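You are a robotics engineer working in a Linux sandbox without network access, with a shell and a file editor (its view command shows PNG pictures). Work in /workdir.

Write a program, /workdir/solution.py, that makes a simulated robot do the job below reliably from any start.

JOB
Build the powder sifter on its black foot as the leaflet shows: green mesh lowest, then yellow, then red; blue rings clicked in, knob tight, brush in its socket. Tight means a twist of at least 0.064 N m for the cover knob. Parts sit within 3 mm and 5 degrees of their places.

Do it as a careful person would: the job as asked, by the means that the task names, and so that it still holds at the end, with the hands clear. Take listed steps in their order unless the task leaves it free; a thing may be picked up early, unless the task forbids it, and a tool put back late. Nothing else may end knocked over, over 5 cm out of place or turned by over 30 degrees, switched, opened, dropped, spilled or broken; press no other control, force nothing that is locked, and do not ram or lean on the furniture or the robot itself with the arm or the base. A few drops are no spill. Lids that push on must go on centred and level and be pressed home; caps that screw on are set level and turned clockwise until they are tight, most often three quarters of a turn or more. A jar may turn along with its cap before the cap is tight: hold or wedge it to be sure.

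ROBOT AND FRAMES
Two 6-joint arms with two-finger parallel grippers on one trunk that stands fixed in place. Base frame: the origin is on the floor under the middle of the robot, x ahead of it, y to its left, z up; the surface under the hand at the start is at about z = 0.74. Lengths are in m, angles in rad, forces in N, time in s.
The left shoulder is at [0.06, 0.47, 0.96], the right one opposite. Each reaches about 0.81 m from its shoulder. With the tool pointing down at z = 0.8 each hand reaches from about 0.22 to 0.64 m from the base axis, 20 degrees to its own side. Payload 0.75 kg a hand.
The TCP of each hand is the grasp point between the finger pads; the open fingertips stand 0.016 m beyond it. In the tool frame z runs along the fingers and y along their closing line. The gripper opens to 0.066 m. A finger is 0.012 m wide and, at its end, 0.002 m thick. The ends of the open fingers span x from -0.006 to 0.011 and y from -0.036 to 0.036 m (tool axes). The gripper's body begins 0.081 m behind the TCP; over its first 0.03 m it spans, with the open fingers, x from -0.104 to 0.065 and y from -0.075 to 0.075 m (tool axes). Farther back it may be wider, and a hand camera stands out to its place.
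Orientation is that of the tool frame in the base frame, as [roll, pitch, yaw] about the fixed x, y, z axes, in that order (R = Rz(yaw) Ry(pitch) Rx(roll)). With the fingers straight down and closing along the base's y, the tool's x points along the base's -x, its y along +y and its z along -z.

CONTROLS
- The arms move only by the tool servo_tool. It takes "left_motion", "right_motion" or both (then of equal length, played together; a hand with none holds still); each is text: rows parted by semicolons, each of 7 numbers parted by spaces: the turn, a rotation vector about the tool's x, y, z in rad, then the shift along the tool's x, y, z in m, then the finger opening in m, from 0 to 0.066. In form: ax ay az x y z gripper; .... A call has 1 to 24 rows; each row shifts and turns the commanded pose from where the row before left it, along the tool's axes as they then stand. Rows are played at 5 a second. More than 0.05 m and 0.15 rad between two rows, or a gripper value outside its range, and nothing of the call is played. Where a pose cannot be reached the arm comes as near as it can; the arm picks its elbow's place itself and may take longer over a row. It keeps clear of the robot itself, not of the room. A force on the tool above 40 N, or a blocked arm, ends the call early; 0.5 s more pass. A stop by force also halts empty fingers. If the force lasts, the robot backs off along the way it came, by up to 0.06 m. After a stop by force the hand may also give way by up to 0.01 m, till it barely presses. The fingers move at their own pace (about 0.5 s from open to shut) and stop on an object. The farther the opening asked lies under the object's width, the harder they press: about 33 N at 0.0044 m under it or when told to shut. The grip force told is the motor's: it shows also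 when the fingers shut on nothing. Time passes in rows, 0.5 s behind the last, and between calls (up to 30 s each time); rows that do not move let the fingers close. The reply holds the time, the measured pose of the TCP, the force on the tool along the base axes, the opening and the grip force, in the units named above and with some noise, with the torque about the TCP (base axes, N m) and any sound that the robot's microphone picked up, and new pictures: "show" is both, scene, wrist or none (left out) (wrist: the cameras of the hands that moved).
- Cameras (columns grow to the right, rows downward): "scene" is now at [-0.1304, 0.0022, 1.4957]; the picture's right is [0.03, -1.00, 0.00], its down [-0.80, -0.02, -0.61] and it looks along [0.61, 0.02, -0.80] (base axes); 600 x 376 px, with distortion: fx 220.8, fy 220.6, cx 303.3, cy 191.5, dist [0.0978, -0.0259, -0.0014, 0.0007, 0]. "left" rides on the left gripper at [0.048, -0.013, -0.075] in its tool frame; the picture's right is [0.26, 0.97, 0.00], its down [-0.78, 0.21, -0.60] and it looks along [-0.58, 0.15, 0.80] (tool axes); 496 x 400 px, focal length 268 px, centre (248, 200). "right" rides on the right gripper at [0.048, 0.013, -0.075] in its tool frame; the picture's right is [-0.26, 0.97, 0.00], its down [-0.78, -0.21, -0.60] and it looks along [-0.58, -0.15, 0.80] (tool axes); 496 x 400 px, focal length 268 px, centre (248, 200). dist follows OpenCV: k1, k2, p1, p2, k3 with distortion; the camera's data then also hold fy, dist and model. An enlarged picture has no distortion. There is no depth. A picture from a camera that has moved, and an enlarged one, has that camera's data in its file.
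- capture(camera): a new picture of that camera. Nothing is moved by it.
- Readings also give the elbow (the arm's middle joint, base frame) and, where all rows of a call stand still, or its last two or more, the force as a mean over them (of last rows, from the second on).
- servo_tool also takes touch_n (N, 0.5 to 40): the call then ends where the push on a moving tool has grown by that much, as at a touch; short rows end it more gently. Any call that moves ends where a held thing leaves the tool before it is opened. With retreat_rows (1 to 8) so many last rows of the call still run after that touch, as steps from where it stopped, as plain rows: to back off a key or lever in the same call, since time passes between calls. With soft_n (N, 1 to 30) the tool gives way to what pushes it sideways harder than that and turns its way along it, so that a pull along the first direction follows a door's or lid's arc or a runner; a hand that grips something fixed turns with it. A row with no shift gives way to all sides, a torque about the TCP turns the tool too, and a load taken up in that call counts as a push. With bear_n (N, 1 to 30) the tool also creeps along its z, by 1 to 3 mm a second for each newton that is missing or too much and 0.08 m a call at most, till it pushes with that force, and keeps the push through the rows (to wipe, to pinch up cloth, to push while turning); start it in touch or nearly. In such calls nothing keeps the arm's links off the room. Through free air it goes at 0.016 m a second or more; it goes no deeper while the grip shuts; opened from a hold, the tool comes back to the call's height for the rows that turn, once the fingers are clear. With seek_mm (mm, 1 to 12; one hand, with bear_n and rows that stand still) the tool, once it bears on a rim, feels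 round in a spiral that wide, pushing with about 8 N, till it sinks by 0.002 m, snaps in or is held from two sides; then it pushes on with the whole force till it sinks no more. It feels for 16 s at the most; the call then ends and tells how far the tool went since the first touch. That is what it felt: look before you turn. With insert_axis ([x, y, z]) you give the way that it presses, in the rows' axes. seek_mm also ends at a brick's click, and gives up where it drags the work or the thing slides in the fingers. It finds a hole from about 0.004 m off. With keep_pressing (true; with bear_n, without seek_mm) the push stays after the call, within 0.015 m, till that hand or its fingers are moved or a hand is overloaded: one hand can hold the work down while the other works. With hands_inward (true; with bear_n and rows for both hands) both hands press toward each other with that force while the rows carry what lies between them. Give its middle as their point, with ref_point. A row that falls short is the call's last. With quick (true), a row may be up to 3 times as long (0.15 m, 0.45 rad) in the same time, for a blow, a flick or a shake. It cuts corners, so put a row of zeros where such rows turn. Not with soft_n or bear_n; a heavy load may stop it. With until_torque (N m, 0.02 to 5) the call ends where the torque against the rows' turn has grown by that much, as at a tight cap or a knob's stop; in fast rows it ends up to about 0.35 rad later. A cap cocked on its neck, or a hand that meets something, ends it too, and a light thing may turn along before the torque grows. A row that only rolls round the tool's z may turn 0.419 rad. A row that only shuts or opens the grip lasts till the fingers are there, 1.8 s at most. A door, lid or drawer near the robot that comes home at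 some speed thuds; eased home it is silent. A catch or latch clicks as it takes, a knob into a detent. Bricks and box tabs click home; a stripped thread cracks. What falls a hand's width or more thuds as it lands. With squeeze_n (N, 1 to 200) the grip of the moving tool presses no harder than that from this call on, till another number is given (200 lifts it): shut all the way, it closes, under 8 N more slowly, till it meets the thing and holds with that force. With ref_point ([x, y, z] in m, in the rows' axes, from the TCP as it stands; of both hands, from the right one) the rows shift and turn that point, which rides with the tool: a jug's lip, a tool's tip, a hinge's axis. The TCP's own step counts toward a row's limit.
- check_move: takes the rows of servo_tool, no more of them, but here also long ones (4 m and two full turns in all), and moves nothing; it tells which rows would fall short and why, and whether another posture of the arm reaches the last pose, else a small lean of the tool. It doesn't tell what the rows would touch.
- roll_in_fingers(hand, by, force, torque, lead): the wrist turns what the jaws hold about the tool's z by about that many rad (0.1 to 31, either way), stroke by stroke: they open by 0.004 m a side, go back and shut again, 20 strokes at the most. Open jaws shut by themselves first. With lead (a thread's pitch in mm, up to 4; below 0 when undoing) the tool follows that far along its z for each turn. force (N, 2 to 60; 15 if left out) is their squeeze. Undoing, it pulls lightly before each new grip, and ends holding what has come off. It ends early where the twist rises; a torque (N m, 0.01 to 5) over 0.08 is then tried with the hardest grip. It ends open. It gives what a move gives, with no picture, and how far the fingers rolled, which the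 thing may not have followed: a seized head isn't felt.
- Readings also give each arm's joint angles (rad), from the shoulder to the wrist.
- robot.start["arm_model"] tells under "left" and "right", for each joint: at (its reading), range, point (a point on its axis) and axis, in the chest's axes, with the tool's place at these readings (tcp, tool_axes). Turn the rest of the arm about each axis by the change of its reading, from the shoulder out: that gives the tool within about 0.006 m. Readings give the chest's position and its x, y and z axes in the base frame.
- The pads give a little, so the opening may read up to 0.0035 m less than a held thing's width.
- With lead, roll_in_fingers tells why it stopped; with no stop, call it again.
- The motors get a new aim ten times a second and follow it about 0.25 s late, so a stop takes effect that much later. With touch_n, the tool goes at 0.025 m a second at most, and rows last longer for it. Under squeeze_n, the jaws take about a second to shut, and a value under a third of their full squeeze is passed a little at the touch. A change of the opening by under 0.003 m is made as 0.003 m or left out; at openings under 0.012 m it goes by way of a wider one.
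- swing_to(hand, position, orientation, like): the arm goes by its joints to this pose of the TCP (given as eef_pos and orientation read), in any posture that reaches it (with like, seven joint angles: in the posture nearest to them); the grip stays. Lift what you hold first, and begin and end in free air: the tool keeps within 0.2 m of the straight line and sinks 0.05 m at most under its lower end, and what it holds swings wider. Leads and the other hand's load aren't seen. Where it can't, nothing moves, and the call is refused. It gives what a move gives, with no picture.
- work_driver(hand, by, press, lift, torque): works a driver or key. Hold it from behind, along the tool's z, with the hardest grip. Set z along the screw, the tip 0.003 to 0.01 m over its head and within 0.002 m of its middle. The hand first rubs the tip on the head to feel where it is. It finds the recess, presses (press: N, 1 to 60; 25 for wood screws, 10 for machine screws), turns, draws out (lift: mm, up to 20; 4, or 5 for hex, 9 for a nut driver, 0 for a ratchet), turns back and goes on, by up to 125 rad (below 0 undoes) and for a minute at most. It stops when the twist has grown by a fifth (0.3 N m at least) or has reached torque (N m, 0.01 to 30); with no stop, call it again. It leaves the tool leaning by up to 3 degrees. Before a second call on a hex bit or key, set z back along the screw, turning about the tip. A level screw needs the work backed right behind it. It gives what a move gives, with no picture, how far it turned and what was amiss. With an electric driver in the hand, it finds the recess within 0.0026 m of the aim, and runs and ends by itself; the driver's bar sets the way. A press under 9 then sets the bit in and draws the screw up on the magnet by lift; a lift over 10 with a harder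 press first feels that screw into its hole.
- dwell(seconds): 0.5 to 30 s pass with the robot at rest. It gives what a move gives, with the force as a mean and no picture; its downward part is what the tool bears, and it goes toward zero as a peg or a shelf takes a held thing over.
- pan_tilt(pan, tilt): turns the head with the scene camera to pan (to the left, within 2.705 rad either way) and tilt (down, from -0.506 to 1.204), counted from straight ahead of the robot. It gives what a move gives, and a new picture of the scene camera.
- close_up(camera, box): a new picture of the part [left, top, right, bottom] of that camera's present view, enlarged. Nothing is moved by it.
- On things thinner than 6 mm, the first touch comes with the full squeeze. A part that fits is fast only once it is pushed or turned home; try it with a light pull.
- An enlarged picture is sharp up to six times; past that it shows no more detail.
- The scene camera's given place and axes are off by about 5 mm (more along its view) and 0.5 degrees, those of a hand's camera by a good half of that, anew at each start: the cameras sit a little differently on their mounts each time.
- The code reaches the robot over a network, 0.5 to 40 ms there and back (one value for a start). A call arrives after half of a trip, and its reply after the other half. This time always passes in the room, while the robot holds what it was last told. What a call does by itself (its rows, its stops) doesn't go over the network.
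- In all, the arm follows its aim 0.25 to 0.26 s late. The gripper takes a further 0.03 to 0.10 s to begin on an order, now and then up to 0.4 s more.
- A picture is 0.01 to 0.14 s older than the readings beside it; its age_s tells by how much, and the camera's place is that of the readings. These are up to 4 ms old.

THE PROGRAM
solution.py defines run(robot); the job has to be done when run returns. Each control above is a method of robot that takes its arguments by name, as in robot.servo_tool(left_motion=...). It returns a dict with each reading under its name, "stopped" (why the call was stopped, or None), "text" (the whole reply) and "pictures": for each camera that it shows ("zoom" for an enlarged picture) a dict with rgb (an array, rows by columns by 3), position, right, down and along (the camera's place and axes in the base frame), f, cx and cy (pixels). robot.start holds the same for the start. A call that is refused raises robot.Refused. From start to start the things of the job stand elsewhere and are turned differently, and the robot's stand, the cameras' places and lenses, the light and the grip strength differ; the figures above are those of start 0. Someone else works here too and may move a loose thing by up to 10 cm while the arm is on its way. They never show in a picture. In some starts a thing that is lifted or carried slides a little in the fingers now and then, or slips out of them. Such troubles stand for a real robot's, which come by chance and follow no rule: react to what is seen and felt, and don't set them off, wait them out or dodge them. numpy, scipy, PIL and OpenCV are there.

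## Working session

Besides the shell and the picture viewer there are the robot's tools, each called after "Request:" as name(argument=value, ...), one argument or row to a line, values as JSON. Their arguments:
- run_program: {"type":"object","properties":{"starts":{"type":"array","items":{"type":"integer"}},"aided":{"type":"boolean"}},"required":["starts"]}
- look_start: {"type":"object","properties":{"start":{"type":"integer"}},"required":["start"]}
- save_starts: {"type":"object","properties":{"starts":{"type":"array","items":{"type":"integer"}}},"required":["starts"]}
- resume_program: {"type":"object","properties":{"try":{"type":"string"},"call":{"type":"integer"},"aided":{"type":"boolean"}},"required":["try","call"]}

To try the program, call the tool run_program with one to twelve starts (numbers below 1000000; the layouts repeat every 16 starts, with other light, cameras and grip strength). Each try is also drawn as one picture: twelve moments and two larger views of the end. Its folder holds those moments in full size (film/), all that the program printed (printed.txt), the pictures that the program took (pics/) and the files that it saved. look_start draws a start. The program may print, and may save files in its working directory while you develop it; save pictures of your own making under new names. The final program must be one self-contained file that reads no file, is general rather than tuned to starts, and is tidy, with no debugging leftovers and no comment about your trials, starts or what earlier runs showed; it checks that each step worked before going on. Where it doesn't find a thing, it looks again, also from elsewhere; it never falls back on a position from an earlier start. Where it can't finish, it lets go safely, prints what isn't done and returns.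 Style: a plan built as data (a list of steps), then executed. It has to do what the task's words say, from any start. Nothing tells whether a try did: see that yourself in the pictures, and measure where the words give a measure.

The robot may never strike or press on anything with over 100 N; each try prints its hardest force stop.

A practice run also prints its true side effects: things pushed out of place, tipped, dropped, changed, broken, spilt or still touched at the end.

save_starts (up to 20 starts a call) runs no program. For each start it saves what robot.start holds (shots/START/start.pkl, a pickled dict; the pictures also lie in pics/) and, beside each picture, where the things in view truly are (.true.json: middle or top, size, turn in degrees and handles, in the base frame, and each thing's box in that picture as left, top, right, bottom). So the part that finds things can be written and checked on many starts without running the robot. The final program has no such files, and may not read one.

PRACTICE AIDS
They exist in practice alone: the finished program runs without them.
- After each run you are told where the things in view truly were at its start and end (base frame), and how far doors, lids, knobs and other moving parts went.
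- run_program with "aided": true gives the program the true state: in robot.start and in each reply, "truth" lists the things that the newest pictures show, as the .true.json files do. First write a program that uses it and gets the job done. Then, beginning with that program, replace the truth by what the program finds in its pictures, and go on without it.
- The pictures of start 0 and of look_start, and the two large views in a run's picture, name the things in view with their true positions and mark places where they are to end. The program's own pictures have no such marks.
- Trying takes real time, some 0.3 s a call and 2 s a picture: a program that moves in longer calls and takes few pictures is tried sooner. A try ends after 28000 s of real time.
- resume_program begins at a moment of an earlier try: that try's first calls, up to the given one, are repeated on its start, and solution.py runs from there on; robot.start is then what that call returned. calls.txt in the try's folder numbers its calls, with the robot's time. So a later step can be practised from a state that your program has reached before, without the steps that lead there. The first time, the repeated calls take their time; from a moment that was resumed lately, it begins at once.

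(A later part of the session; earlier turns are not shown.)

```bash
cd /workdir/dev; cat src/g_work.py
```

```text
# -------------------------------------------------------------------- work

class Hold:
    """A thing in a hand."""

    def __init__(self, arm, thing, grasp):
        self.arm, self.thing = arm, thing
        self.shape = thing.shape.in_fingers(grasp, max(arm.width, thing.shape.thickness - MM))
        self.offset = grasp.inverse()           # the part in the tool's frame
        self.width = arm.width

    @property
    def pose(self):
        return self.arm.pose * self.offset

    @property
    def firm(self):
        return self.arm.width > max(self.width - 3 * MM, 0.3 * MM)

    def body(self):
        return np.vstack([hand_points(self.arm.width),
                          around(self.offset, self.shape.bulk[:, 0].max(), 0, self.shape.height)])


class Eye:
    """A hand's camera, whose pictures an anchor ties to a part of the stack that they show."""

    def __init__(self, rig, side):
        self.rig, self.side = rig, side
        self.anchor = HERE                      # from that hand's readings to the room

    def look(self, margin, *things):
        points = [around(thing.pose, thing.shape.radius + margin, -margin, thing.shape.height + margin) for thing in things]
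        return self.rig.look(self.side, np.vstack(points), self.anchor)

    def tie(self, view, thing, found):
        """Moves the anchor, and the view with it, so that the thing is where it was found."""
        if found.score < 0.28:
            raise Setback('the %s is not seen in its place' % thing.shape.name)
        change = thing.pose * Pose.standing(found.pose.p, found.pose.axis).inverse()
        self.anchor, view.pose = change * self.anchor, change * view.pose
        view.blinds = [(shape, change * pose) for shape, pose in view.blinds]

    def settle_on(self, landmark, base, hiders):
        """Ties the anchor to a large part, and then to the middle of the base."""
        for reach, tilt in ((0.035, 4 * DEG), (0.006, 1 * DEG)):
            view = self.look(reach, landmark)
            self.tie(view, landmark, find(landmark.shape, landmark.pose, view, reach, tilt, apart(hiders, landmark)))
        if base is not landmark:
            view = self.look(0.012, base)
            found = fit(base.shape, base.pose, [view], np.array([3, 3, 0.1]) * MM, 0.05 * DEG, apart(hiders, base))
            self.tie(view, base, found)


def apart(hiders, thing):
    return [(shape, pose) for shape, pose in hiders if pose is not thing.pose]


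class Placing:
    """A held part on its way to its seat, seen by the other hand's camera and, if small, by its own too."""

    def __init__(self, step, base, hold, watcher, own, hiders):
        self.step, self.base, self.hold, self.arm = step, base, hold, hold.arm
        self.watcher, self.own, self.hiders = watcher, own, hiders
        self.seat = base.pose.raised(step.seat)
        self.seen = None

    def see(self):
        """Finds the held part anew; returns the way from it to its seat."""
        hold, reach, tilt = self.hold, *((0.03, 5 * DEG) if self.seen is None else (0.006, 2 * DEG))
        if not hold.firm:
            raise Setback('the %s has slipped out' % hold.shape.name)
        held = Thing(hold.shape, self.own.anchor * hold.pose)
        if hold.shape.radius > 0.03:
            found = find(hold.shape, held.pose, self.watcher.look(reach + 2 * MM, held), reach, tilt, self.hiders)
            tool = found.pose * hold.offset.inverse()
            self.own.anchor = self.own.anchor.shifted(tool.p - (self.own.anchor * self.arm.pose).p)
        else:
            view = self.own.look(reach, self.base, held)
            hiders = apart(self.hiders, self.base)
            view.blinds.append((hold.thing.shape, held.pose))
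            self.own.tie(view, self.base, find(self.base.shape, self.base.pose, view, reach, tilt, hiders))
            view.blinds.pop()
            held.pose = self.own.anchor * hold.pose
            found = fit(hold.shape, held.pose, [self.watcher.look(0.01, held), view], 2.5 * MM, 3 * DEG, self.hiders)
        if found.score < 0.25:
            raise Setback('the %s is not seen in the fingers' % hold.shape.name)
        hold.offset = (self.own.anchor * self.arm.pose).inverse() * found.pose
        self.seen = found.pose
        log('   gap', (self.seat.p - self.seen.p) * 1e3, 'tilt', self.seen.axis[:2] / DEG, self.arm.read('wrist_force'))  #DBG
        return self.seat.p - self.seen.p

    def shift(self, by):
        """The aim shifted by a vector of the room."""
        return self.arm.aim.shifted(by @ self.own.anchor.R)

    def line_up(self):
        """Brings the part level and true just over its first touch."""
        step = self.step
        for attempt in range(9):
            miss = self.see() + UP * (step.depth + (4 if attempt else 10) * MM)
            if attempt and norm(miss[:2]) < step.play * (1 + 0.1 * attempt) and self.seen.tilt < step.slant:
                return
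            aim = self.shift(miss)
            level = swing_between(self.seen.axis, UP) @ self.own.anchor.R
            self.arm.come_down_to(aim.turned(level, (aim * self.hold.offset).p))
        raise Setback('the %s would not line up' % step.name)

    def lower(self, left):
        """Lowers the part till it is about that far from its seat, or goes no farther; returns how far it is."""
        height = self.seen.p[2] - self.seat.p[2]
        for _ in range(4):
            self.arm.glide(self.shift(UP * (left - height)), step=0.003)
            before, height = height, -self.see()[2]
            if height < left + 1.2 * MM or height > before - 0.5 * MM:
                break
        return height


class Builder:
    """Carries out the steps, and knows what lies about and what has been built."""

    def __init__(self, robot):
        self.rig = Rig(robot)
        self.arms = self.rig.arms
        self.loose, self.built = [], []
        self.hold = None
        self.watchers = {side: Eye(self.rig, side) for side in OTHER}   # of a hand that stands back from the stack
        self.carriers = {side: Eye(self.rig, side) for side in OTHER}   # of a hand that is over it

    # ------------------------------------------------------------ getting about

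    def space(self, without=()):
        return Space([thing for thing in self.built + self.loose if thing not in without], self.built[0])

    def body(self, arm):
        return self.hold.body() if self.hold and self.hold.arm is arm else hand_points(arm.width)

    def park(self, arm):
        side = np.sign(arm.model.shoulder[1])
        self.travel(arm, Pose([0.3, side * 0.44, 1.0], tool_axes(0, 0)), make_room=False)

    def travel(self, arm, goal, make_room=True):
        """Swings to the goal on the lowest way that is clear, after parking the other arm if it is near."""
        aim = arm.against_sag(goal)
        start, end = arm.joints, arm.model.joints(aim)
        if end is None:
            raise Setback('out of reach')
        body, space = self.body(arm), self.space()

        def poses(route):
            stops = [start] + [arm.model.joints(*stop) for stop in route]
            return [arm.model.forward(q) for a, b in zip(stops, stops[1:])
                    for q in np.linspace(a, b, int(abs(b - a).max() / 0.08) + 3)]

        def over(pose, q, height):
            inward = unit((arm.model.shoulder - pose.p) * [1, 1, 0])
            for pull in np.arange(0, 0.12, 0.02):
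                high = pose.shifted(UP * (height - pose.p[2]) + pull * inward)
                if pose.p[2] < height - 0.02 and arm.model.joints(high, q) is not None:
                    return [(high, q)]
            return []

        routes = [[]]
        for height in (0.88, 0.94, 1.0, 1.07):
            first, last = over(arm.pose, start, height), over(aim, end, height)
            routes += [first, last, first + last]
        wanted = min([0.025] + [space.clearance(pose, body) - 0.004 for pose in (arm.pose, aim)])
        best = (-np.inf, None)
        for route in sorted(routes, key=len):
            route = route + [(aim, end)]
            best = max(best, (min(space.clearance(pose, body) for pose in poses(route)), route), key=lambda b: b[0])
            if best[0] >= wanted:
                break
        log('   travel', arm.side, len(best[1]), 'clear %.0f wanted %.0f' % (best[0] * 1e3, wanted * 1e3))  #DBG
        other = self.arms[OTHER[arm.side]]
        if make_room:
            taken = other.pose.out(self.body(other))
            if min(distance_between(pose.out(body), taken) for pose in poses(best[1])) < 0.06:
                self.park(other)
        for stop in best[1]:
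            arm.swing(*stop)

    # ------------------------------------------------------------------ picking

    def choose(self, step, seat):
        """The best part for the step with the arm, lean, side and grasps that take it to the seat."""
        options = []
        below = [thing for thing in self.built if thing.shape is not SOCKET and step.shape is not BRUSH]
        for arm in self.arms.values():
            for lean in LEANS[LEANS >= step.least_lean]:
                for side in (-1, 1) if step.shape.pinch_radius else (0,):
                    cost, put = best_put(arm, step.shape, seat, step.depth + HOVER, lean, side, self.space(below))
                    cost += 1.5 * lean + (0.8 if side * arm.model.shoulder[1] < 0 else 0)
                    for thing in self.loose if cost < np.inf else ():
                        if thing.shape is step.shape and step.colour in (None, thing.colour):
                            more, pick = best_pick(arm, thing, lean, side, self.space([thing]))
                            options.append((cost + more, thing, arm, pick, put))
        cost, *choice = min(options, key=lambda option: option[0], default=(np.inf,))
        log('choice', cost)  #DBG
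        return choice if cost < np.inf else None

    def sight(self, arm, shape, guess, reach, tilt):
        """Where the hand's own camera finds a part, by that hand's readings."""
        radius = shape.radius + reach
        found = find(shape, guess, self.rig.look(arm.side, around(guess, radius, 0, shape.height)), reach, tilt)
        if found.score < 0.33:
            raise Setback('the %s is not where it was' % shape.name)
        return found.pose

    def pick(self, arm, thing, grasp):
        """Looks at the thing, brings the fingers over it, lowers them, grips and lifts."""
        shape = thing.shape
        self.travel(arm, best_view(arm, thing, thing.pose * grasp, self.space()))
        if arm.opening != shape.opening:
            arm.grip(shape.opening, 3)
        part = self.sight(arm, shape, thing.pose, 0.03, 4 * DEG)
        gap = max(shape.height - shape.pinch_height, 0.008) + 0.012 if shape is not BRUSH else 0.015
        over = arm.against_sag((part * grasp).shifted(gap * part.axis))
        arm.swing(over.shifted(0.018 * part.axis))
        for _ in range(4):
            arm.come_down_to(over, part.axis)
            part = self.sight(arm, shape, part, 0.01, 2 * DEG)
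            wanted = (part * grasp).shifted(gap * part.axis)
            miss = wanted.p - arm.pose.p
            log('   miss', miss * 1e3, 'q', arm.joints)  #DBG
            if norm(np.cross(miss, part.axis)) < 1.6 * MM:
                break
            over = arm.aim.turned(rotvec(wanted.R @ arm.pose.R.T), arm.aim.p).shifted(miss)
        for left in (4 * MM, 0):
            down = ((part * grasp).p - arm.pose.p) @ part.axis + left
            arm.glide(arm.aim.shifted(min(down, -0.1 * MM) * part.axis), step=0.006 if left else 0.003)
        log('   at grasp', part.R.T @ (arm.pose.p - (part * grasp).p) * 1e3, arm.read('wrist_force'))  #DBG
        arm.grip(0.0, 4)
        hold = Hold(arm, thing, grasp)
        log('   width', arm.width)  #DBG
        if abs(arm.width - shape.thickness + MM) > 4 * MM or not hold.firm:
            arm.grip(shape.opening)
            arm.glide(arm.aim.shifted(0.04 * part.axis))
            raise Setback('the %s was missed' % shape.name)
        self.hold = hold
        self.loose.remove(thing)
        arm.glide(arm.aim.shifted(0.045 * UP), step=0.015)

    # ------------------------------------------------------------------ placing

    def topmost(self, shape):
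        return [thing for thing in self.built if thing.shape is shape][-1]

    def assemble(self, step):
        """Takes a part, sets it on its seat and checks that it sits there."""
        base = self.topmost(step.base)
        seat = base.pose.raised(step.seat)
        choice = self.choose(step, seat)
        if choice is None:
            raise Setback('no way to carry the %s' % step.shape.name)
        thing, arm, pick, put = choice
        other = self.arms[OTHER[arm.side]]
        own, watcher = self.carriers[arm.side], self.watchers[other.side]
        log('plan', arm.side, 'lean %.0f' % (np.arccos(-pick.R[2, 2]) / DEG), thing.pose.p)  #DBG
        hover = seat.raised(step.depth + HOVER) * put
        body = hand_points(step.shape.thickness)
        taken = np.vstack([pose.out(body) for pose in (seat * put, hover, waiting_pose(hover))])
        post = best_post(other, seat.p + UP * (step.depth + 0.5 * step.shape.middle), self.space(), taken)

        self.pick(arm, thing, pick)
        bias = own.anchor.into(hover.p) - hover.p
        self.travel(arm, waiting_pose(hover).shifted(bias))
        self.travel(other, post, make_room=False)
        if other.opening != WIDE:
            other.grip(WIDE, 2)
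        hiders = [(part.shape, part.pose) for part in self.built]
        watcher.settle_on(self.topmost(step.landmark), base, hiders)
        arm.swing(arm.against_sag(hover.shifted(bias)))
        placing = Placing(step, base, self.hold, watcher, own, hiders)
        placing.line_up()
        getattr(self, step.finish)(placing)
        self.hold = None
        arm.glide(arm.aim.shifted(UP * (step.shape.height - step.shape.pinch_height + step.depth + 0.02)), step=0.015)
        self.travel(arm, waiting_pose(hover), make_room=False)
        placed = Thing(step.shape, seat, thing.colour)
        if step.finish != 'click_in':
            seen = find(step.shape, seat, watcher.look(0.01, placed), 0.008, 3 * DEG, hiders).pose
            log('SEATED', step.shape.name, (seen.p - seat.p) * 1e3, seen.axis[:2] / DEG)  #DBG
        self.built.append(placed)

    def set_down(self, placing):
        placing.lower(1.5 * MM)
        placing.arm.grip(placing.step.shape.thickness + 12 * MM)

    def click_in(self, placing):
        """Lowers a ring, and presses it home with the holding hand on one side and the other hand opposite."""
        arm, seat = placing.arm, placing.seat
        other, eye = self.arms[OTHER[arm.side]], placing.watcher
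        height = placing.lower(2.5 * MM)
        rests = {arm: placing.shift(UP * (1.5 * MM - height))}
        tool = placing.own.anchor * arm.pose
        inward = azimuth_of(tool.out(TIP) - seat.p)
        spot = RING.height * UP - 49.5 * MM * heading(inward)
        press = best_press(other, seat.p + spot, inward, self.space(self.built), tool.out(hand_points(arm.width)))
        hover = (eye.anchor.inverse() * press).shifted(0.022 * UP)
        other.swing(other.against_sag(hover.raised(-0.07)))
        other.glide(other.against_sag(hover), step=0.02, opening=0.0)
        ring = eye.anchor.inverse() * seat.raised(height)
        for attempt in range(3):
            ring = self.sight(other, RING.in_fingers(seat.inverse() * tool, arm.width), ring, 0.02, 3 * DEG)
            miss = ring.out(spot) - other.pose.out(HEEL)
            log('   presser miss', miss * 1e3)  #DBG
            if attempt and norm(np.cross(miss, ring.axis)) < 2.5 * MM:
                break
            other.come_down_to(other.aim.shifted(miss + 0.01 * ring.axis))
        rests[other] = other.aim.shifted(miss + (1.5 * MM - height) * UP)
        self.rig.move({hand: [hand.aim.towards(rest, share) for share in (0.4, 0.7, 0.9, 1)] for hand, rest in rests.items()})
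        for force in (4, 7, 9, 11, 13, 15):
            aims = {hand: hand.pressing(rest, force) for hand, rest in rests.items()}
            self.rig.move({hand: [hand.aim.towards(aim, 0.5), aim, aim, aim] for hand, aim in aims.items()})
            log('   press', force, *[(h.side, h.pose.p * 1e3, h.read('wrist_force')) for h in rests])  #DBG
            if 'snap' in self.rig.reading['text']:
                break
        self.rig.move({hand: [hand.aim.towards(rest, share) for share in (0.5, 1, 1)] for hand, rest in rests.items()})
        other.glide(other.aim.shifted(0.02 * UP), other.aim.shifted(0.02 * UP).raised(-0.07), step=0.025)
        arm.grip(RING.thickness + 12 * MM)

    def screw_on(self, placing):
        placing.lower(4 * MM)
        placing.arm.grip(KNOB.opening)
```

```bash
cd /workdir/dev; cat dbg.py truthy.py state.py x5_body.py build.py lg.py t2.py; ls /workdir /workdir/runs 2>/dev/null
```

```text
import pickle, time
np.set_printoptions(precision=4, suppress=True, linewidth=220)
REC = dict(views=[], fits=[], arm=[], calls=[])
STATE = dict(n=0, t=0, on=False, truth={})
def log(*a):
    if STATE['on']:
        with open('log.txt', 'a') as f:
            print('[%d %.0fs]' % (STATE['n'], STATE['t']), *a, file=f)
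def pp(p): return (p.p.copy(), p.R.copy())
def record_view(rig, camera, view):
    if not STATE['on']: return
    view.id = len(REC['views'])
    cv2.imwrite('v%03d.png' % view.id, view.rgb[..., ::-1])
    REC['views'].append(dict(camera=camera, call=STATE['n'], pose=pp(view.pose), f=view.f, centre=view.centre, dist=view.dist, view=view,
        arms={s: (pp(a.pose), a.joints, a.width) for s, a in rig.arms.items()}, truth=rig.reading.get('truth')))
def record_fit(shape, guess, view, shift, tilt, hiders, r):
    if not STATE['on']: return
    REC['fits'].append(dict(shape=shape.name, guess=pp(guess), view=getattr(view, 'id', -1), shift=shift, tilt=tilt, hiders=[(s.name, pp(p)) for s, p in hiders], pose=pp(r.pose), score=r.score))
    log('   fit#%d v%d %s' % (len(REC['fits']) - 1, getattr(view, 'id', -1), shape.name), 'p', np.round(r.pose.p, 4), 'd', np.round((r.pose.p - guess.p) * 1e3, 1), 'ax', np.round(r.pose.axis[:2] / DEG, 1), 'sc %.2f n %d' % (r.score, r.count), 'err %.2f %.2f' % (norm(r.error[:3]) * 1e3, norm(r.error[3:]) / DEG))
def record_arm(arm, kind):
    if not STATE['on']: return
    REC['arm'].append(dict(side=arm.side, kind=kind, call=STATE['n'], aim=pp(arm.aim), qa=arm.model.joints(arm.aim, arm.joints), q=arm.joints, pose=pp(arm.pose), force=arm.read('wrist_force'), torque=arm.read('ft_torque'), width=arm.width, stopped=arm.rig.reading['stopped']))
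class Spy:
    def __init__(s, robot):
        s._r = robot; s.start = robot.start; s.Refused = robot.Refused; STATE['on'] = True
    def __getattr__(s, name):
        def f(**k):
            STATE['n'] += 1
            try: r = getattr(s._r, name)(**k)
            except s.Refused as e:
                log('REFUSED', name, e); raise
            STATE['t'] = r.get('t', STATE['t'])
            extra = [l for l in r['text'].split('\n') if not l.startswith(('t:', 'left_', 'right_', 'chest', 'head pan', 'stops so far')) and 'joints allow' not in l]
            if extra and name not in ('capture', 'close_up'): log('   TEXT', name, extra)
            for o in r.get('truth') or []: pass
            REC['calls'].append((name, k, {a: b for a, b in r.items() if a not in ('pictures', 'text')}))
            return r
        return f
def dump():
    for v in REC['views']:
        if 'view' in v:
            b = v.pop('view').blinds
            if b: v['tool'] = pp(b[0][1])
    pickle.dump(REC, open('rec.pkl', 'wb'))
def spied(main):
    def run(robot):
        t = time.time()
        try: main(Spy(robot))
        except Exception:
            import traceback; log(traceback.format_exc()); print(traceback.format_exc()[-120:])
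        finally:
            log('real time %.0f' % (time.time() - t)); dump()
    return run
NAMES = {'pan': PAN, 'frame': FRAME, 'mesh': MESH, 'ring': RING, 'sweeper': SWEEPER, 'cover knob': KNOB, 'sifter cover': COVER, 'brush': BRUSH}
def truth_things(truth):
    out = []
    for o in truth:
        shape = [s for k, s in NAMES.items() if k in o['name']][0]
        p = np.array(o['centre']); axis = UP
        if o['tilt'] > 3: axis = UP * np.cos(o['tilt'] * DEG) + np.array([0, np.sign(p[1]), 0]) * np.sin(o['tilt'] * DEG)
        out.append(Thing(shape, Pose.standing(p - axis * shape.height / 2, axis), o['name'].split()[0] if shape is MESH else None))
    return out
def truth_start(b, truth):
    b.loose = truth_things(truth)
    X, Y = [t for t in b.loose if t.shape is BRUSH][0].pose.p[:2] - [0, .391]
    foot = Pose([X - .057, Y, BOARD])
    b.built = [Thing(FOOT, foot), Thing(SOCKET, foot.shifted([-.081, 0, .0144]))]

def save_state(b, k):
    import pickle
    st = dict(k=k, call=STATE['n'], loose=[(t.shape.name, pp(t.pose), t.colour) for t in b.loose], built=[(t.shape.name, pp(t.pose), t.colour) for t in b.built],
              arms={s: (pp(a.aim), a.opening, pp(a.mount)) for s, a in b.arms.items()}, watchers={s: pp(e.anchor) for s, e in b.watchers.items()}, carriers={s: pp(e.anchor) for s, e in b.carriers.items()},
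              model=b.rig.reading['arm_model'], cameras={c: {a: (x if a != 'rgb' else x.shape) for a, x in p.items()} for c, p in b.rig.cameras.items()})
    pickle.dump(st, open('state%02d.pkl' % k, 'wb'))
def restore(robot, blob):
    import pickle, base64
    st = pickle.loads(base64.b64decode(blob)); S = {s.name: s for s in (FOOT, SOCKET, PAN, FRAME, MESH, RING, SWEEPER, COVER, KNOB, BRUSH)}
    robot.start = dict(robot.start, arm_model=st['model'], pictures={c: dict(p, rgb=np.zeros(p['rgb'], np.uint8)) for c, p in st['cameras'].items()})
    if 'left_eef_pos' not in robot.start: robot.start.update({k: v for k, v in robot.dwell(seconds=0.5).items() if k != 'pictures'})
    b = Builder(robot)
    b.loose = [Thing(S[n], Pose(*p), c) for n, p, c in st['loose']]; b.built = [Thing(S[n], Pose(*p), c) for n, p, c in st['built']]
    for s, a in b.arms.items():
        a.aim, a.opening, a.mount = Pose(*st['arms'][s][0]), st['arms'][s][1], Pose(*st['arms'][s][2])
        b.watchers[s].anchor = Pose(*st['watchers'][s]); b.carriers[s].anchor = Pose(*st['carriers'][s])
    return b, st['k']

def run(robot):
    b = Builder(robot)
    truth_start(b, robot.start['truth'])
    for arm in b.arms.values():
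        b.park(arm)
        b.rig.measure_mount(arm)
    for k, step in enumerate(PLAN):
        log('STEP', k, step.name); save_state(b, k)
        for attempt in range(3):
            try:
                b.assemble(step); break
            except Setback as e:
                log('SETBACK', e)
                if b.hold or attempt == 2: raise
                for arm in b.arms.values():
                    arm.glide(arm.aim.shifted(0.02 * UP)); b.park(arm)
                b.rig.look('scene')
                b.loose = [t for t in truth_things([o for o in b.rig.reading['truth'] if 'board' not in o['name']]) if norm(t.pose.p[:2] - b.built[0].pose.p[:2]) > 0.04]
"""build.py final | dev [experiment.py] | lib"""
import sys,glob
def text(mode,extra=None):
    s=''.join(open(f).read() for f in sorted(glob.glob('/workdir/dev/src/*.py')))
    if mode=='final':
        return ''.join(l for l in s.splitlines(True) if '#DBG' not in l).rstrip()+'\n'
    s+=open('/workdir/dev/dbg.py').read()
    if extra: s+=open(extra).read()
    if mode=='dev': s+='\nrun = spied(run)\n'
    return s
if __name__=='__main__':
    open('/workdir/solution.py','w').write(text(*sys.argv[1:]))
"""lg.py RUN [from_call [to_call]] : the log with only the best fit of each view"""
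import sys,re
L=open(f'/workdir/runs/{sys.argv[1]}/log.txt').read().split('\n')
a=int(sys.argv[2]) if len(sys.argv)>2 else 0; b=int(sys.argv[3]) if len(sys.argv)>3 else 10**9
out=[];last=None;n=0
for l in L:
    m=re.match(r'\[(\d+) ',l)
    if m: n=int(m.group(1))
    if not a<=n<=b: continue
    l=re.sub(r'\s+',' ',l).replace('[ ','[').replace(' ]',']')
    l=re.sub(r'(-?\d+\.\d\d)\d+(?=[ \]])',lambda m:m.group(0) if abs(float(m.group(0)))<1.0 and 'fit#' in l else m.group(1),l)
    f=re.search(r'fit#\d+ (v\d+ \w+).* sc ([\d.]+) n (\d+)',l)
    if f:
        s=float(f.group(2))*int(f.group(3))**.5
        if last and last[0]==f.group(1):
            if s>last[1]: out[-1]=l; last=(f.group(1),s)
            continue
        last=(f.group(1),s)
    else: last=None
    out.append(l)
print('\n'.join(x[:230] for x in out))
from lib import *
run=sys.argv[1]; rec=load(run)
S={s.name:s for s in (PAN,FRAME,RING,MESH,SWEEPER,COVER,KNOB)}
ims=[]
for i in map(int,sys.argv[2].split(',')):
    v=getview(run,rec,i)
    fs=[f for f in rec['fits'] if f['view']==i and f['shape'] in S]
    items=[]
    if fs and len(sys.argv)>3:
        f=max(fs,key=lambda f:f['score']); items=[(S[f['shape']],Pose(*f['pose']))]
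    ims.append(draw(v,items,label='v%d'%i))
sheet(ims,3)
/workdir:
dev
pics
runs
shots
solution.py
start0

/workdir/runs:
001_start0
003_start0
004_start0
005_start0
006_start0
007_start0
007_start10
007_start5
007_start8
008_start0
008_start5
008_start6
009_start0
009_start1
009_start6
009_start9
010_start1
010_start6
011_start1
011_start6
012_start10
012_start6
013_start10
014_start10
014_start6
015_start6
```

View /workdir/start0/pics/000_scene.png

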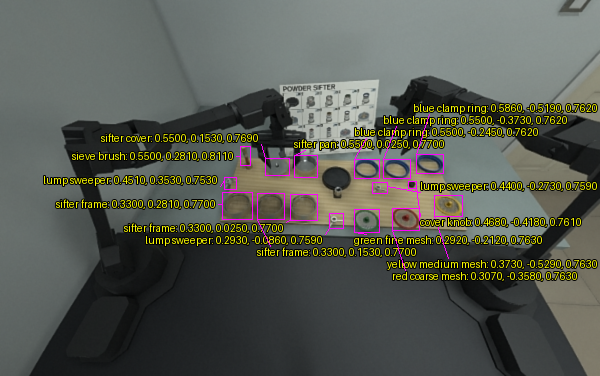

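```bash
cd /workdir/dev; python lg.py 014_start6 | cut -c1-170 | head -230
```

```text
[0 0s] travel left 1 clear 167 wanted 25
[2 1s] fit#0 v0 fingertips p [0.3014 0.4384 1.00] d [-0.9 -0.6 0.6] ax [-0.4 0.1] sc 0.91 n 110 err 0.17 0.20
[2 1s] mount left [0.93 -0.55 -0.59] 0.9067284104483834
[2 1s] travel right 1 clear 143 wanted 25
[4 3s] fit#1 v1 fingertips p [0.3027 -0.4389 1.00] d [-0.8 0.1 -0.1] ax [-0.1 -0.] sc 0.92 n 110 err 0.17 0.20
[4 3s] mount right [0.78 0.11 0.06] 0.9163040360121594
[4 3s] STEP 0 pan
[4 3s] choice 0.6924421952528322
[4 3s] plan left lean 22 [0.55 0.12 0.75]
[4 3s] travel left 1 clear 96 wanted 25
[7 6s] fit#2 v2 pan p [0.5475 0.1284 0.7492] d [0.6 -0.4 -0.3] ax [1. 0.9] sc 0.65 n 327 err 0.16 0.15
[10 10s] fit#5 v3 pan p [0.551 0.1276 0.7523] d [1.9 1. 1.] ax [0.9 1.] sc 0.74 n 138 err 0.29 0.28
[10 10s] miss [1.55 3.06 -1.86] q [0.59 0.73 1.33 -0.22 0.74 0.64]
[12 13s] fit#8 v4 pan p [0.5509 0.1274 0.7526] d [7.3 8.3 1.5] ax [1. 1.1] sc 0.73 n 125 err 0.33 0.32
[12 13s] miss [-0.64 -0.23 -1.14] q [0.58 0.73 1.31 -0.22 0.76 0.62]
[14 15s] at grasp [0.75 0.96 0.26] [1. -1.1 3.3]
[15 17s] width 0.0012
[16 18s] travel left 1 clear 14 wanted 10
[17 19s] travel right 1 clear 116 wanted 25
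[19 21s] fit#10 v5 foot p [0.4919 -0.0068 0.7548] d [0.3 -0.6 0.3] ax [-1.4 -0.2] sc 0.57 n 567 err 0.23 0.13
[20 21s] fit#13 v6 foot p [0.4919 -0.0106 0.7521] d [-0.4 -0.1 1.1] ax [0.1 0.1] sc 0.56 n 587 err 0.16 0.09
[22 23s] fit#14 v7 pan p [0.4973 -0.0143 0.8108] d [0.1 0.4 -0.1] ax [-1.1 -0.] sc 0.53 n 323 err 0.27 0.17
[22 23s] gap [-4.26 4.28 -44.38] tilt [-1.12 -0.03] [-11.7 10.8 -0.7]
[24 26s] fit#17 v8 pan p [0.4932 -0.0118 0.7878] d [-0.2 -0.5 -0.] ax [-0.2 0.3] sc 0.65 n 341 err 0.15 0.09
[24 26s] gap [-0.19 1.75 -21.42] tilt [-0.22 0.32] [-2.6 2.2 0.9]
[26 29s] fit#18 v9 pan p [0.493 -0.0101 0.7803] d [-0.1 0.3 0.] ax [-0.3 -0.1] sc 0.62 n 338 err 0.16 0.10
[26 29s] gap [-0.01 0.08 -13.86] tilt [-0.27 -0.06] [-1.5 0.8 2.]
[28 30s] fit#19 v10 pan p [0.4936 -0.0104 0.7675] d [-0.2 -0.3 -0.2] ax [-0.3 -0.1] sc 0.60 n 295 err 0.20 0.12
[28 30s] gap [-0.60 0.36 -1.05] tilt [-0.31 -0.10] [0.2 -0.2 2.5]
[30 33s] travel left 1 clear 33 wanted 25
[32 34s] fit#20 v11 pan p [0.4938 -0.0103 0.7658] d [0.1 0.5 -0.4] ax [0. 0.1] sc 0.58 n 310 err 0.21 0.12
[32 34s] SEATED pan [0.82 -0.32 -0.61] [0.04 0.07]
[32 34s] STEP 1 frame
[32 34s] choice 0.5784266307230276
[32 34s] plan right lean 22 [0.30 0.08 0.75]
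[32 34s] travel right 1 clear 85 wanted 25
[32 34s] travel left 1 clear 81 wanted 25
[36 40s] fit#22 v12 frame p [0.3031 0.0989 0.7567] d [5.9 0.6 10.9] ax [-1.7 -1.5] sc 0.52 n 547 err 0.16 0.13
[39 44s] fit#23 v13 frame p [0.301 0.0976 0.7548] d [-0.1 -0.1 0.3] ax [-1.8 -1.3] sc 0.54 n 342 err 0.24 0.24
[39 44s] miss [-1.28 -4.80 -7.20] q [1.29 0.89 0.99 -0.42 1.22 1.67]
[41 47s] fit#25 v14 frame p [0.3011 0.0977 0.7555] d [-0.6 0.4 0.] ax [-1.8 -1.4] sc 0.53 n 304 err 0.25 0.21
[41 47s] miss [0.24 -0.15 0.68] q [1.29 0.89 1.00 -0.43 1.22 1.68]
[43 50s] at grasp [-0.17 -0.29 -0.69] [-0.5 3.3 3.2]
[44 51s] width 0.005
[45 52s] travel right 2 clear 16 wanted 12
[47 55s] travel left 1 clear 124 wanted 25
[50 58s] fit#27 v15 pan p [0.4917 -0.0102 0.7688] d [-1. 1.4 0.6] ax [1.3 1.] sc 0.59 n 307 err 0.27 0.16
[51 58s] fit#30 v16 pan p [0.493 -0.01 0.7663] d [1. 0.5 -0.2] ax [0. 0.] sc 0.65 n 314 err 0.19 0.12
[53 60s] fit#31 v17 frame p [0.4999 -0.0132 0.84] d [0.8 -3.2 -1.2] ax [1.4 0.3] sc 0.57 n 441 err 0.27 0.12
[53 60s] gap [-6.93 3.23 -44.55] tilt [1.43 0.33] [-13.5 -11.7 -0.3]
[55 64s] fit#34 v18 frame p [0.4917 -0.0085 0.8135] d [0.3 -0. -0.4] ax [0.3 0.2] sc 0.67 n 498 err 0.14 0.07
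[55 64s] gap [1.30 -1.49 -18.07] tilt [0.28 0.18] [-10.8 -10.7 -0.3]
[57 66s] fit#35 v19 frame p [0.4927 -0.0099 0.8066] d [-0.2 -0. -0.1] ax [-0. -0.1] sc 0.70 n 500 err 0.14 0.07
[57 66s] gap [0.29 -0.12 -11.15] tilt [-0.00 -0.05] [-6.9 -6.3 1.6]
[59 68s] fit#36 v20 frame p [0.4941 -0.0094 0.7996] d [0.2 -0.3 0.] ax [-0.2 -0.1] sc 0.66 n 501 err 0.14 0.08
[59 68s] gap [-1.07 -0.55 -4.16] tilt [-0.18 -0.11] [-1.5 -2.8 2.9]
[61 69s] fit#37 v21 frame p [0.4946 -0.0091 0.7977] d [0.1 -0.2 -0.3] ax [-0.4 -0.2] sc 0.66 n 501 err 0.14 0.08
[61 69s] gap [-1.56 -0.88 -2.26] tilt [-0.38 -0.18] [1.2 0.1 1.9]
[63 71s] travel right 1 clear 32 wanted 25
[65 73s] fit#38 v22 frame p [0.4945 -0.0092 0.7953] d [0.5 0.3 0.] ax [-0. 0.] sc 0.63 n 552 err 0.17 0.08
[65 73s] SEATED frame [1.53 0.76 -0.08] [-0.04 0.03]
[65 73s] STEP 2 green mesh
[65 73s] choice 0.5759586531581287
[65 73s] plan right lean 22 [0.27 -0.10 0.75]
[65 73s] travel right 1 clear 67 wanted 25
[68 77s] fit#40 v23 mesh p [0.2797 -0.0974 0.7517] d [-1.2 1.3 3.1] ax [-1.6 -1.6] sc 0.61 n 384 err 0.22 0.21
[71 81s] fit#43 v24 mesh p [0.277 -0.0985 0.7519] d [-0.1 0.6 0.5] ax [-1.4 -1.5] sc 0.54 n 315 err 0.12 0.20
[71 81s] miss [-2.93 -5.29 -3.62] q [1.21 0.57 1.67 -0.43 1.02 2.18]
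[73 84s] fit#45 v25 mesh p [0.2766 -0.0984 0.7521] d [-0.4 0.1 0.2] ax [-1.3 -1.5] sc 0.57 n 296 err 0.12 0.20
[73 84s] miss [0.06 0.07 -0.10] q [1.21 0.57 1.69 -0.43 1.03 2.19]
[75 86s] at grasp [-0.50 -0.35 -0.38] [0.1 1.1 2.9]
[76 88s] width 0.0105
[77 89s] travel right 1 clear 27 wanted 23
[78 91s] travel left 1 clear 108 wanted 25
[80 92s] fit#47 v26 frame p [0.494 -0.0099 0.7956] d [-0. -0.3 0.3] ax [-0.1 0.1] sc 0.57 n 514 err 0.30 0.14
[81 92s] fit#50 v27 frame p [0.4944 -0.0106 0.7965] d [1. -0. 0.2] ax [-0.2 0.1] sc 0.65 n 558 err 0.17 0.08
[83 94s] fit#51 v28 mesh p [0.486 -0.0142 0.8677] d [0.7 -2.3 -1.7] ax [1.6 0.4] sc 0.65 n 321 err 0.38 0.16
[83 94s] gap [7.03 4.15 -47.34] tilt [1.58 0.38] [-11.6 -11.6 -0.9]
[85 97s] fit#54 v29 mesh p [0.4926 -0.009 0.8417] d [0.3 0. 0.1] ax [0.1 -0.2] sc 0.60 n 356 err 0.23 0.11
[85 97s] gap [0.36 -0.97 -21.26] tilt [0.14 -0.24] [-10. -10.9 -0.6]
[87 99s] fit#55 v30 mesh p [0.495 -0.0076 0.8416] d [0.2 -0.1 -0.1] ax [-0.5 -0.7] sc 0.59 n 357 err 0.23 0.10
[87 99s] gap [-1.96 -2.40 -21.23] tilt [-0.51 -0.72] [1.9 0.8 3.6]
[89 102s] fit#56 v31 mesh p [0.4931 -0.01 0.8369] d [-0. 0.2 -0.] ax [0.1 -0.2] sc 0.61 n 354 err 0.24 0.11
[89 102s] gap [-0.13 -0.04 -16.49] tilt [0.12 -0.24] [0.5 1.1 3.2]
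[91 104s] fit#57 v32 mesh p [0.4932 -0.0109 0.8217] d [-0.1 0.4 -0.5] ax [0.2 0.1] sc 0.48 n 237 err 0.41 0.19
[91 104s] gap [-0.24 0.87 -1.34] tilt [0.21 0.11] [1.2 1.9 4.4]
[93 107s] travel right 1 clear 16 wanted 12
[95 108s] fit#58 v33 mesh p [0.4932 -0.0102 0.8183] d [0.9 -1.2 -0.5] ax [0.2 -0.2] sc 0.55 n 282 err 0.46 0.16
[95 108s] SEATED mesh [0.17 -0.24 -2.06] [0.18 -0.17]
[95 108s] STEP 3 ring
[95 108s] choice 0.663643565640135
[95 108s] plan right lean 22 [0.52 -0.46 0.75]
[95 108s] travel right 1 clear 30 wanted 25
[98 112s] fit#59 v34 ring p [0.5301 -0.4659 0.7514] d [0. -0.1 0.2] ax [-1.6 -12.7] sc 0.54 n 567 err 0.18 0.15
[101 116s] fit#60 v35 ring p [0.5282 -0.4624 0.7525] d [-0.3 1.3 2.8] ax [-1.4 -13.2] sc 0.58 n 311 err 0.28 0.27
[101 116s] miss [-5.66 3.99 -2.32] q [0.05 0.49 1.80 -0.21 0.82 1.77]
[103 119s] fit#61 v36 ring p [0.5279 -0.4624 0.7524] d [-0.4 -0.9 0.4] ax [-1.3 -13.2] sc 0.57 n 274 err 0.29 0.25
[103 119s] miss [0.19 0.27 -0.03] q [0.06 0.48 1.82 -0.20 0.81 1.77]
[105 121s] at grasp [-2.70 -0.59 0.04] [-3.5 -0.5 4.1]
[106 122s] width 0.0074
[107 123s] travel right 1 clear 16 wanted 12
[108 126s] travel left 1 clear 124 wanted 25
[110 126s] fit#62 v37 frame p [0.492 -0.0096 0.7941] d [0.8 -0.2 0.2] ax [0.2 -0.2] sc 0.48 n 376 err 0.27 0.17
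[111 126s] fit#65 v38 frame p [0.4922 -0.0098 0.7953] d [0.5 0.2 0.6] ax [0.1 0.] sc 0.57 n 395 err 0.17 0.10
[113 128s] fit#66 v39 ring p [0.4911 -0.0135 0.8654] d [1.5 -1. -3.8] ax [-0.3 7.1] sc 0.62 n 514 err 0.23 0.12
[113 128s] gap [1.93 3.46 -40.31] tilt [-0.32 7.08] [-14.6 -11.6 -2.2]
[115 131s] fit#69 v40 ring p [0.4924 -0.0082 0.8451] d [-0.5 -0.2 0.] ax [0.2 0.5] sc 0.62 n 520 err 0.14 0.07
[115 131s] gap [0.59 -1.82 -20.00] tilt [0.18 0.53] [-6.9 -5.6 1.4]
[117 134s] fit#70 v41 ring p [0.4932 -0.0093 0.8377] d [0.1 -0. -0.5] ax [0.1 -0.3] sc 0.60 n 521 err 0.14 0.07
[117 134s] gap [-0.24 -0.73 -12.63] tilt [0.07 -0.27] [-3.4 -2.3 1.1]
[119 136s] fit#71 v42 ring p [0.4937 -0.0096 0.8292] d [0.1 -0.3 0.4] ax [0.1 -0.1] sc 0.59 n 522 err 0.15 0.08
[119 136s] gap [-0.65 -0.40 -4.08] tilt [0.07 -0.12] [2.1 2.2 2.7]
[121 136s] fit#72 v43 ring p [0.4936 -0.0097 0.8273] d [0. -0. -0.] ax [0.2 -0.1] sc 0.58 n 522 err 0.15 0.08
[121 136s] gap [-0.64 -0.26 -2.24] tilt [0.15 -0.07] [-0.4 -0.4 3.1]
[124 140s] fit#73 v44 ring p [0.4962 -0.0037 0.8235] d [1. -1.5 0.2] ax [1.6 0.8] sc 0.56 n 494 err 0.15 0.07
[124 140s] presser miss [3.01 3.49 -27.68]
[126 143s] fit#76 v45 ring p [0.4964 -0.0028 0.8233] d [-0.2 -0.1 0.1] ax [1.7 0.6] sc 0.56 n 456 err 0.16 0.07
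[126 143s] presser miss [-0.78 6.47 -14.00]
[128 146s] fit#79 v46 ring p [0.497 -0.0027 0.8236] d [0.6 0.2 0.3] ax [1.8 0.6] sc 0.58 n 371 err 0.20 0.07
[128 146s] presser miss [2.36 -3.71 -5.79]
[131 152s] press 4 ('right', array([528.7, -34.9, 852.1]), array([-2.4, -1.7, 7.2])) ('left', array([452.5, 28.9, 859.5]), array([-2.3, 3.7, 3.6]))
[132 153s] press 7 ('right', array([527.5, -35.9, 852.]), array([-1.9, -1.2, 7.])) ('left', array([452.3, 28.5, 858.9]), array([-3.3, 4. , 5.1]))
[133 154s] press 9 ('right', array([527.4, -35.8, 852.]), array([-2.3, -1. , 9.2])) ('left', array([452.3, 28.6, 858.6]), array([-0.8, 1.6, 6.]))
[134 156s] TEXT servo_tool ['heard: snap']
[134 156s] press 11 ('right', array([527.1, -35.8, 851.9]), array([5.8, 5.7, 11.])) ('left', array([452. , 29. , 856.9]), array([-1.8, 1.3, 6.7]))
[138 161s] travel right 1 clear 12 wanted 9
[139 162s] STEP 4 sweeper
[139 162s] choice 0.7180394173286522
[139 162s] plan right lean 22 [0.39 -0.13 0.75]
[139 162s] travel right 1 clear 61 wanted 25
[139 162s] travel left 1 clear 71 wanted 25
[143 169s] fit#82 v47 sweeper p [0.3874 -0.1225 0.7533] d [-1.6 4.9 7.9] ax [-2.2 -0.6] sc 0.63 n 210 err 0.38 0.46
[146 173s] fit#85 v48 sweeper p [0.3853 -0.123 0.7528] d [0.1 0.3 -0.2] ax [-2.1 -0.6] sc 0.63 n 343 err 0.13 0.21
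[146 173s] miss [-2.88 -4.11 -4.29] q [0.97 0.70 1.43 -0.41 1.13 2.14]
[148 176s] fit#88 v49 sweeper p [0.3851 -0.1229 0.753] d [-0.2 0.2 0.2] ax [-1.8 -0.7] sc 0.63 n 339 err 0.13 0.21
[148 176s] miss [2.61 3.81 3.28] q [0.98 0.71 1.45 -0.42 1.14 2.15]
[150 179s] fit#91 v50 sweeper p [0.385 -0.1227 0.7531] d [-0.1 0.2 0.1] ax [-1.8 -0.7] sc 0.63 n 344 err 0.14 0.21
[150 179s] miss [-2.56 -4.26 -3.15] q [0.98 0.70 1.44 -0.42 1.12 2.14]
[152 182s] fit#94 v51 sweeper p [0.3849 -0.1231 0.7533] d [-0.2 0. -0.2] ax [-1.9 -0.7] sc 0.64 n 338 err 0.13 0.21
[152 182s] miss [2.94 4.13 3.82] q [0.97 0.71 1.46 -0.41 1.13 2.14]
[154 184s] at grasp [-1.89 -3.67 0.06] [-3.6 -4.5 4.]
[155 186s] width 0.0195
[156 187s] travel right 1 clear 29 wanted 25
[157 189s] travel left 1 clear 104 wanted 25
[160 193s] fit#97 v52 ring p [0.4928 -0.0115 0.8268] d [0.3 -0. -0.1] ax [-0.2 0.1] sc 0.59 n 535 err 0.34 0.14
[161 193s] fit#100 v53 ring p [0.4929 -0.0098 0.8252] d [-0.1 0.2 0.1] ax [0. -0.] sc 0.65 n 564 err 0.17 0.07
[162 193s] fit#101 v54 mesh p [0.4937 -0.0096 0.8204] d [0.7 0.4 -0.] ax [0. -0.] sc 0.49 n 170 err 0.20 0.07
[164 195s] fit#102 v55 mesh p [0.4935 -0.0097 0.8187] d [1.2 0.7 -1.2] ax [-1.6 -0.] sc 0.54 n 119 err 0.48 0.71
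[165 195s] fit#105 v55 sweeper p [0.4935 -0.0112 0.8799] d [-0.4 -1.3 -1.2] ax [1. -1.4] sc 0.45 n 203 err 0.14 0.53
[165 195s] gap [-0.51 1.19 -55.46] tilt [1.01 -1.39] [-4.8 -5.2 1.9]
[167 198s] fit#106 v57 mesh p [0.4918 -0.01 0.8206] d [0. -0.5 0.7] ax [0.1 0.1] sc 0.46 n 180 err 0.18 0.32
[168 198s] fit#107 v57 sweeper p [0.4945 -0.0078 0.8564] d [-0.8 0.3 0.2] ax [-1. -0.4] sc 0.40 n 265 err 0.09 0.45
[168 198s] gap [-1.52 -2.18 -32.01] tilt [-0.98 -0.44] [0. 0. 3.9]
[170 201s] fit#108 v59 mesh p [0.4928 -0.0101 0.8205] d [0.5 0.3 0.7] ax [-0.1 -0.3] sc 0.47 n 135 err 0.19 0.53
[171 201s] fit#109 v59 sweeper p [0.4921 -0.0091 0.8467] d [0.1 0.2 0.2] ax [-0.1 -1.9] sc 0.41 n 259 err 0.09 0.53
[171 201s] gap [0.85 -0.92 -22.33] tilt [-0.05 -1.86] [-2.5 -2.6 2.6]
[173 204s] fit#110 v61 mesh p [0.493 -0.0097 0.8202] d [0. 0.3 -0.2] ax [-0.1 0.] sc 0.48 n 130 err 0.19 0.56
[174 204s] fit#111 v61 sweeper p [0.4933 -0.011 0.8452] d [0.2 0. -0.1] ax [-0.5 0.] sc 0.42 n 258 err 0.08 0.51
[174 204s] gap [-0.34 1.02 -20.80] tilt [-0.48 0.00] [-5. -5.5 1.4]
[176 206s] fit#112 v63 mesh p [0.4927 -0.0101 0.8208] d [-0.3 -0.1 0.4] ax [0.1 0.] sc 0.52 n 153 err 0.17 0.34
[177 206s] fit#113 v63 sweeper p [0.4942 -0.01 0.8289] d [0.1 -0.7 0.1] ax [0.1 2.5] sc 0.49 n 236 err 0.09 0.52
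[177 206s] gap [-1.16 0.02 -4.54] tilt [0.07 2.45] [0.9 1.8 3.6]
[179 207s] fit#114 v65 mesh p [0.493 -0.01 0.8202] d [-0. -0. -0.2] ax [0.1 0.] sc 0.53 n 163 err 0.16 0.30
[180 207s] fit#115 v65 sweeper p [0.4945 -0.01 0.825] d [0.3 0.2 -0.3] ax [-0.8 1.3] sc 0.44 n 200 err 0.10 0.57
[180 207s] gap [-1.47 0.00 -0.61] tilt [-0.82 1.26] [4.2 4.8 5.1]
[182 210s] travel right 1 clear 4 wanted 1
[184 212s] fit#116 v67 sweeper p [0.4936 -0.0091 0.8251] d [-0. 0.7 0.8] ax [-0.1 0.3] sc 0.56 n 180 err 0.94 0.43
[184 212s] SEATED sweeper [0.58 0.76 0.63] [-0.11 0.31]
[184 212s] STEP 5 frame
[184 212s] choice 0.7853981633974483
[184 212s] plan left lean 30 [0.33 0.25 0.75]
[184 212s] travel left 1 clear 97 wanted 25
[187 215s] fit#119 v68 frame p [0.3311 0.2491 0.7549] d [-0.1 0.7 0.9] ax [0.7 1.] sc 0.65 n 540 err 0.14 0.12
[190 219s] fit#122 v69 frame p [0.33 0.2512 0.754] d [-0.5 0.2 -1.] ax [0.9 0.7] sc 0.61 n 309 err 0.42 0.23
[190 219s] miss [-2.55 3.32 -3.03] q [0.46 0.51 1.78 0.55 1.13 -2.28]
[192 222s] fit#125 v70 frame p [0.3301 0.2512 0.754] d [-1.3 -7.2 4.3] ax [0.8 0.7] sc 0.64 n 306 err 0.35 0.21
[192 222s] miss [0.13 0.48 -0.83] q [0.45 0.51 1.79 0.55 1.12 -2.28]
[194 225s] at grasp [0.18 0.36 0.74] [0.3 -0.1 3.7]
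[195 226s] width 0.0053
[196 227s] travel left 1 clear 30 wanted 25
[197 230s] travel right 1 clear 78 wanted 25
[200 232s] fit#126 v71 ring p [0.4978 -0.0086 0.8243] d [2.1 2.3 -2.1] ax [0. -0.1] sc 0.56 n 550 err 0.26 0.13
[201 232s] fit#129 v72 ring p [0.4929 -0.0102 0.8252] d [-0.1 -0.2 0.1] ax [0. 0.1] sc 0.59 n 571 err 0.16 0.08
[203 234s] fit#130 v73 frame p [0.493 -0.0113 0.8791] d [-0.2 -1.5 0.3] ax [-2.1 -1.3] sc 0.52 n 457 err 0.27 0.12
[203 234s] gap [-0.03 1.25 -41.72] tilt [-2.06 -1.26] [-11. 10.2 -2.]
[205 236s] fit#133 v74 frame p [0.4928 -0.0125 0.859] d [0.1 0.4 0.4] ax [-0.5 0.2] sc 0.60 n 491 err 0.16 0.07
[205 236s] gap [0.21 2.54 -21.57] tilt [-0.47 0.19] [0.2 0. 2.7]
[207 239s] fit#134 v75 frame p [0.4922 -0.0106 0.8476] d [-0.1 -0.4 0.] ax [-0.2 0.] sc 0.61 n 498 err 0.15 0.08
[207 239s] gap [0.76 0.56 -10.22] tilt [-0.20 0.01] [0.8 -1.2 2.3]
[209 241s] fit#135 v76 frame p [0.4925 -0.0102 0.8397] d [0.1 0. -0.1] ax [-0.4 -0.] sc 0.62 n 499 err 0.15 0.08
[209 241s] gap [0.48 0.24 -2.30] tilt [-0.35 -0.03] [1.1 -1.1 2.6]
[211 243s] travel left 1 clear 30 wanted 25
[213 245s] fit#136 v77 frame p [0.4922 -0.0103 0.8374] d [-0.8 -0.3 0.] ax [-0.1 0.1] sc 0.62 n 554 err 0.15 0.08
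[213 245s] SEATED frame [-0.76 -0.26 0.04] [-0.06 0.06]
[213 245s] STEP 6 yellow mesh
[213 245s] choice 0.7853981633974483
[213 245s] plan right lean 30 [0.37 -0.43 0.75]
[213 245s] travel right 1 clear 75 wanted 25
[216 249s] fit#137 v78 mesh p [0.3772 -0.4348 0.7512] d [-0.1 0.9 0.9] ax [-1.8 -0.1] sc 0.38 n 380 err 0.32 0.26
[219 253s] fit#140 v79 mesh p [0.3742 -0.4322 0.751] d [-0. 1.3 1.5] ax [-1.4 -0.6] sc 0.42 n 298 err 0.15 0.20
[219 253s] miss [-0.88 2.37 -0.61] q [0.44 0.31 2.26 -0.77 0.79 2.36]
[221 256s] fit#141 v80 mesh p [0.374 -0.4321 0.751] d [-0.2 0. 0.] ax [-1.4 -0.7] sc 0.41 n 305 err 0.15 0.21
[221 256s] miss [-0.16 -0.41 0.31] q [0.44 0.31 2.25 -0.75 0.79 2.34]
[223 258s] at grasp [0.20 -0.33 0.37] [-5.3 -2.1 3.4]
[224 260s] width 0.0105
[225 261s] travel right 1 clear 29 wanted 25
[226 263s] travel left 1 clear 70 wanted 25
[229 266s] fit#143 v81 frame p [0.4909 -0.0099 0.8361] d [0.6 0. 0.2] ax [0.1 -0.] sc 0.57 n 455 err 0.33 0.15
[230 266s] fit#146 v82 frame p [0.493 -0.0099 0.8373] d [-0. 0.1 -0.1] ax [0. 0.] sc 0.68 n 557 err 0.16 0.07
[232 267s] fit#147 v83 mesh p [0.4918 -0.0121 0.9092] d [0.6 -1.9 -1.1] ax [2. 0.8] sc 0.59 n 322 err 0.42 0.17
[232 267s] gap [1.24 2.11 -46.82] tilt [2.04 0.82] [-10.3 -11.3 -1.5]
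[234 270s] fit#150 v84 mesh p [0.4948 -0.0064 0.8899] d [0.1 -0.1 -0.3] ax [-0.5 -1.] sc 0.53 n 358 err 0.25 0.11
[234 270s] gap [-1.79 -3.63 -27.47] tilt [-0.47 -1.03] [0. 1.5 3.4]
[236 273s] fit#151 v85 mesh p [0.4926 -0.0105 0.8777] d [0.3 -0.4 -0.1] ax [-0. 0.1] sc 0.55 n 355 err 0.26 0.12
[236 273s] gap [0.43 0.54 -15.30] tilt [-0.00 0.10] [-1.2 -2.1 2.8]
[238 275s] fit#152 v86 mesh p [0.4936 -0.0104 0.8645] d [0.4 -0.3 -0.3] ax [-0. 0.2] sc 0.47 n 240 err 0.40 0.18
[238 275s] gap [-0.61 0.44 -2.13] tilt [-0.02 0.20] [1.6 1.8 3.8]
[240 278s] travel right 1 clear 17 wanted 13
[242 279s] fit#153 v87 mesh p [0.4941 -0.0102 0.8612] d [0.5 -1.1 -0.3] ax [-0. -0.] sc 0.54 n 294 err 0.41 0.16
[242 279s] SEATED mesh [1.05 -0.15 -1.20] [-0.00 -0.01]
[242 279s] STEP 7 ring
[242 279s] choice 0.8005848078652672
[242 279s] plan right lean 22 [0.55 -0.27 0.75]
[242 279s] travel right 1 clear 40 wanted 25
[245 283s] fit#155 v88 ring p [0.5557 -0.2692 0.7538] d [0.1 1.4 2.5] ax [-2.5 0.4] sc 0.54 n 575 err 0.18 0.14
[248 287s] fit#156 v89 ring p [0.5526 -0.2679 0.7543] d [-1.2 1.7 1.4] ax [-2.1 0.1] sc 0.60 n 313 err 0.21 0.22
[248 287s] miss [-4.54 -1.82 -2.20] q [0.56 0.73 1.38 -0.42 1.15 2.13]
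[250 290s] fit#157 v90 ring p [0.5526 -0.2681 0.7543] d [-0. -0.2 -0.] ax [-2.1 0.2] sc 0.60 n 283 err 0.26 0.24
[250 290s] miss [-0.17 -1.28 -1.40] q [0.56 0.73 1.39 -0.41 1.15 2.12]
[252 292s] at grasp [-0.42 0.64 0.40] [0. 0.7 3.6]
```

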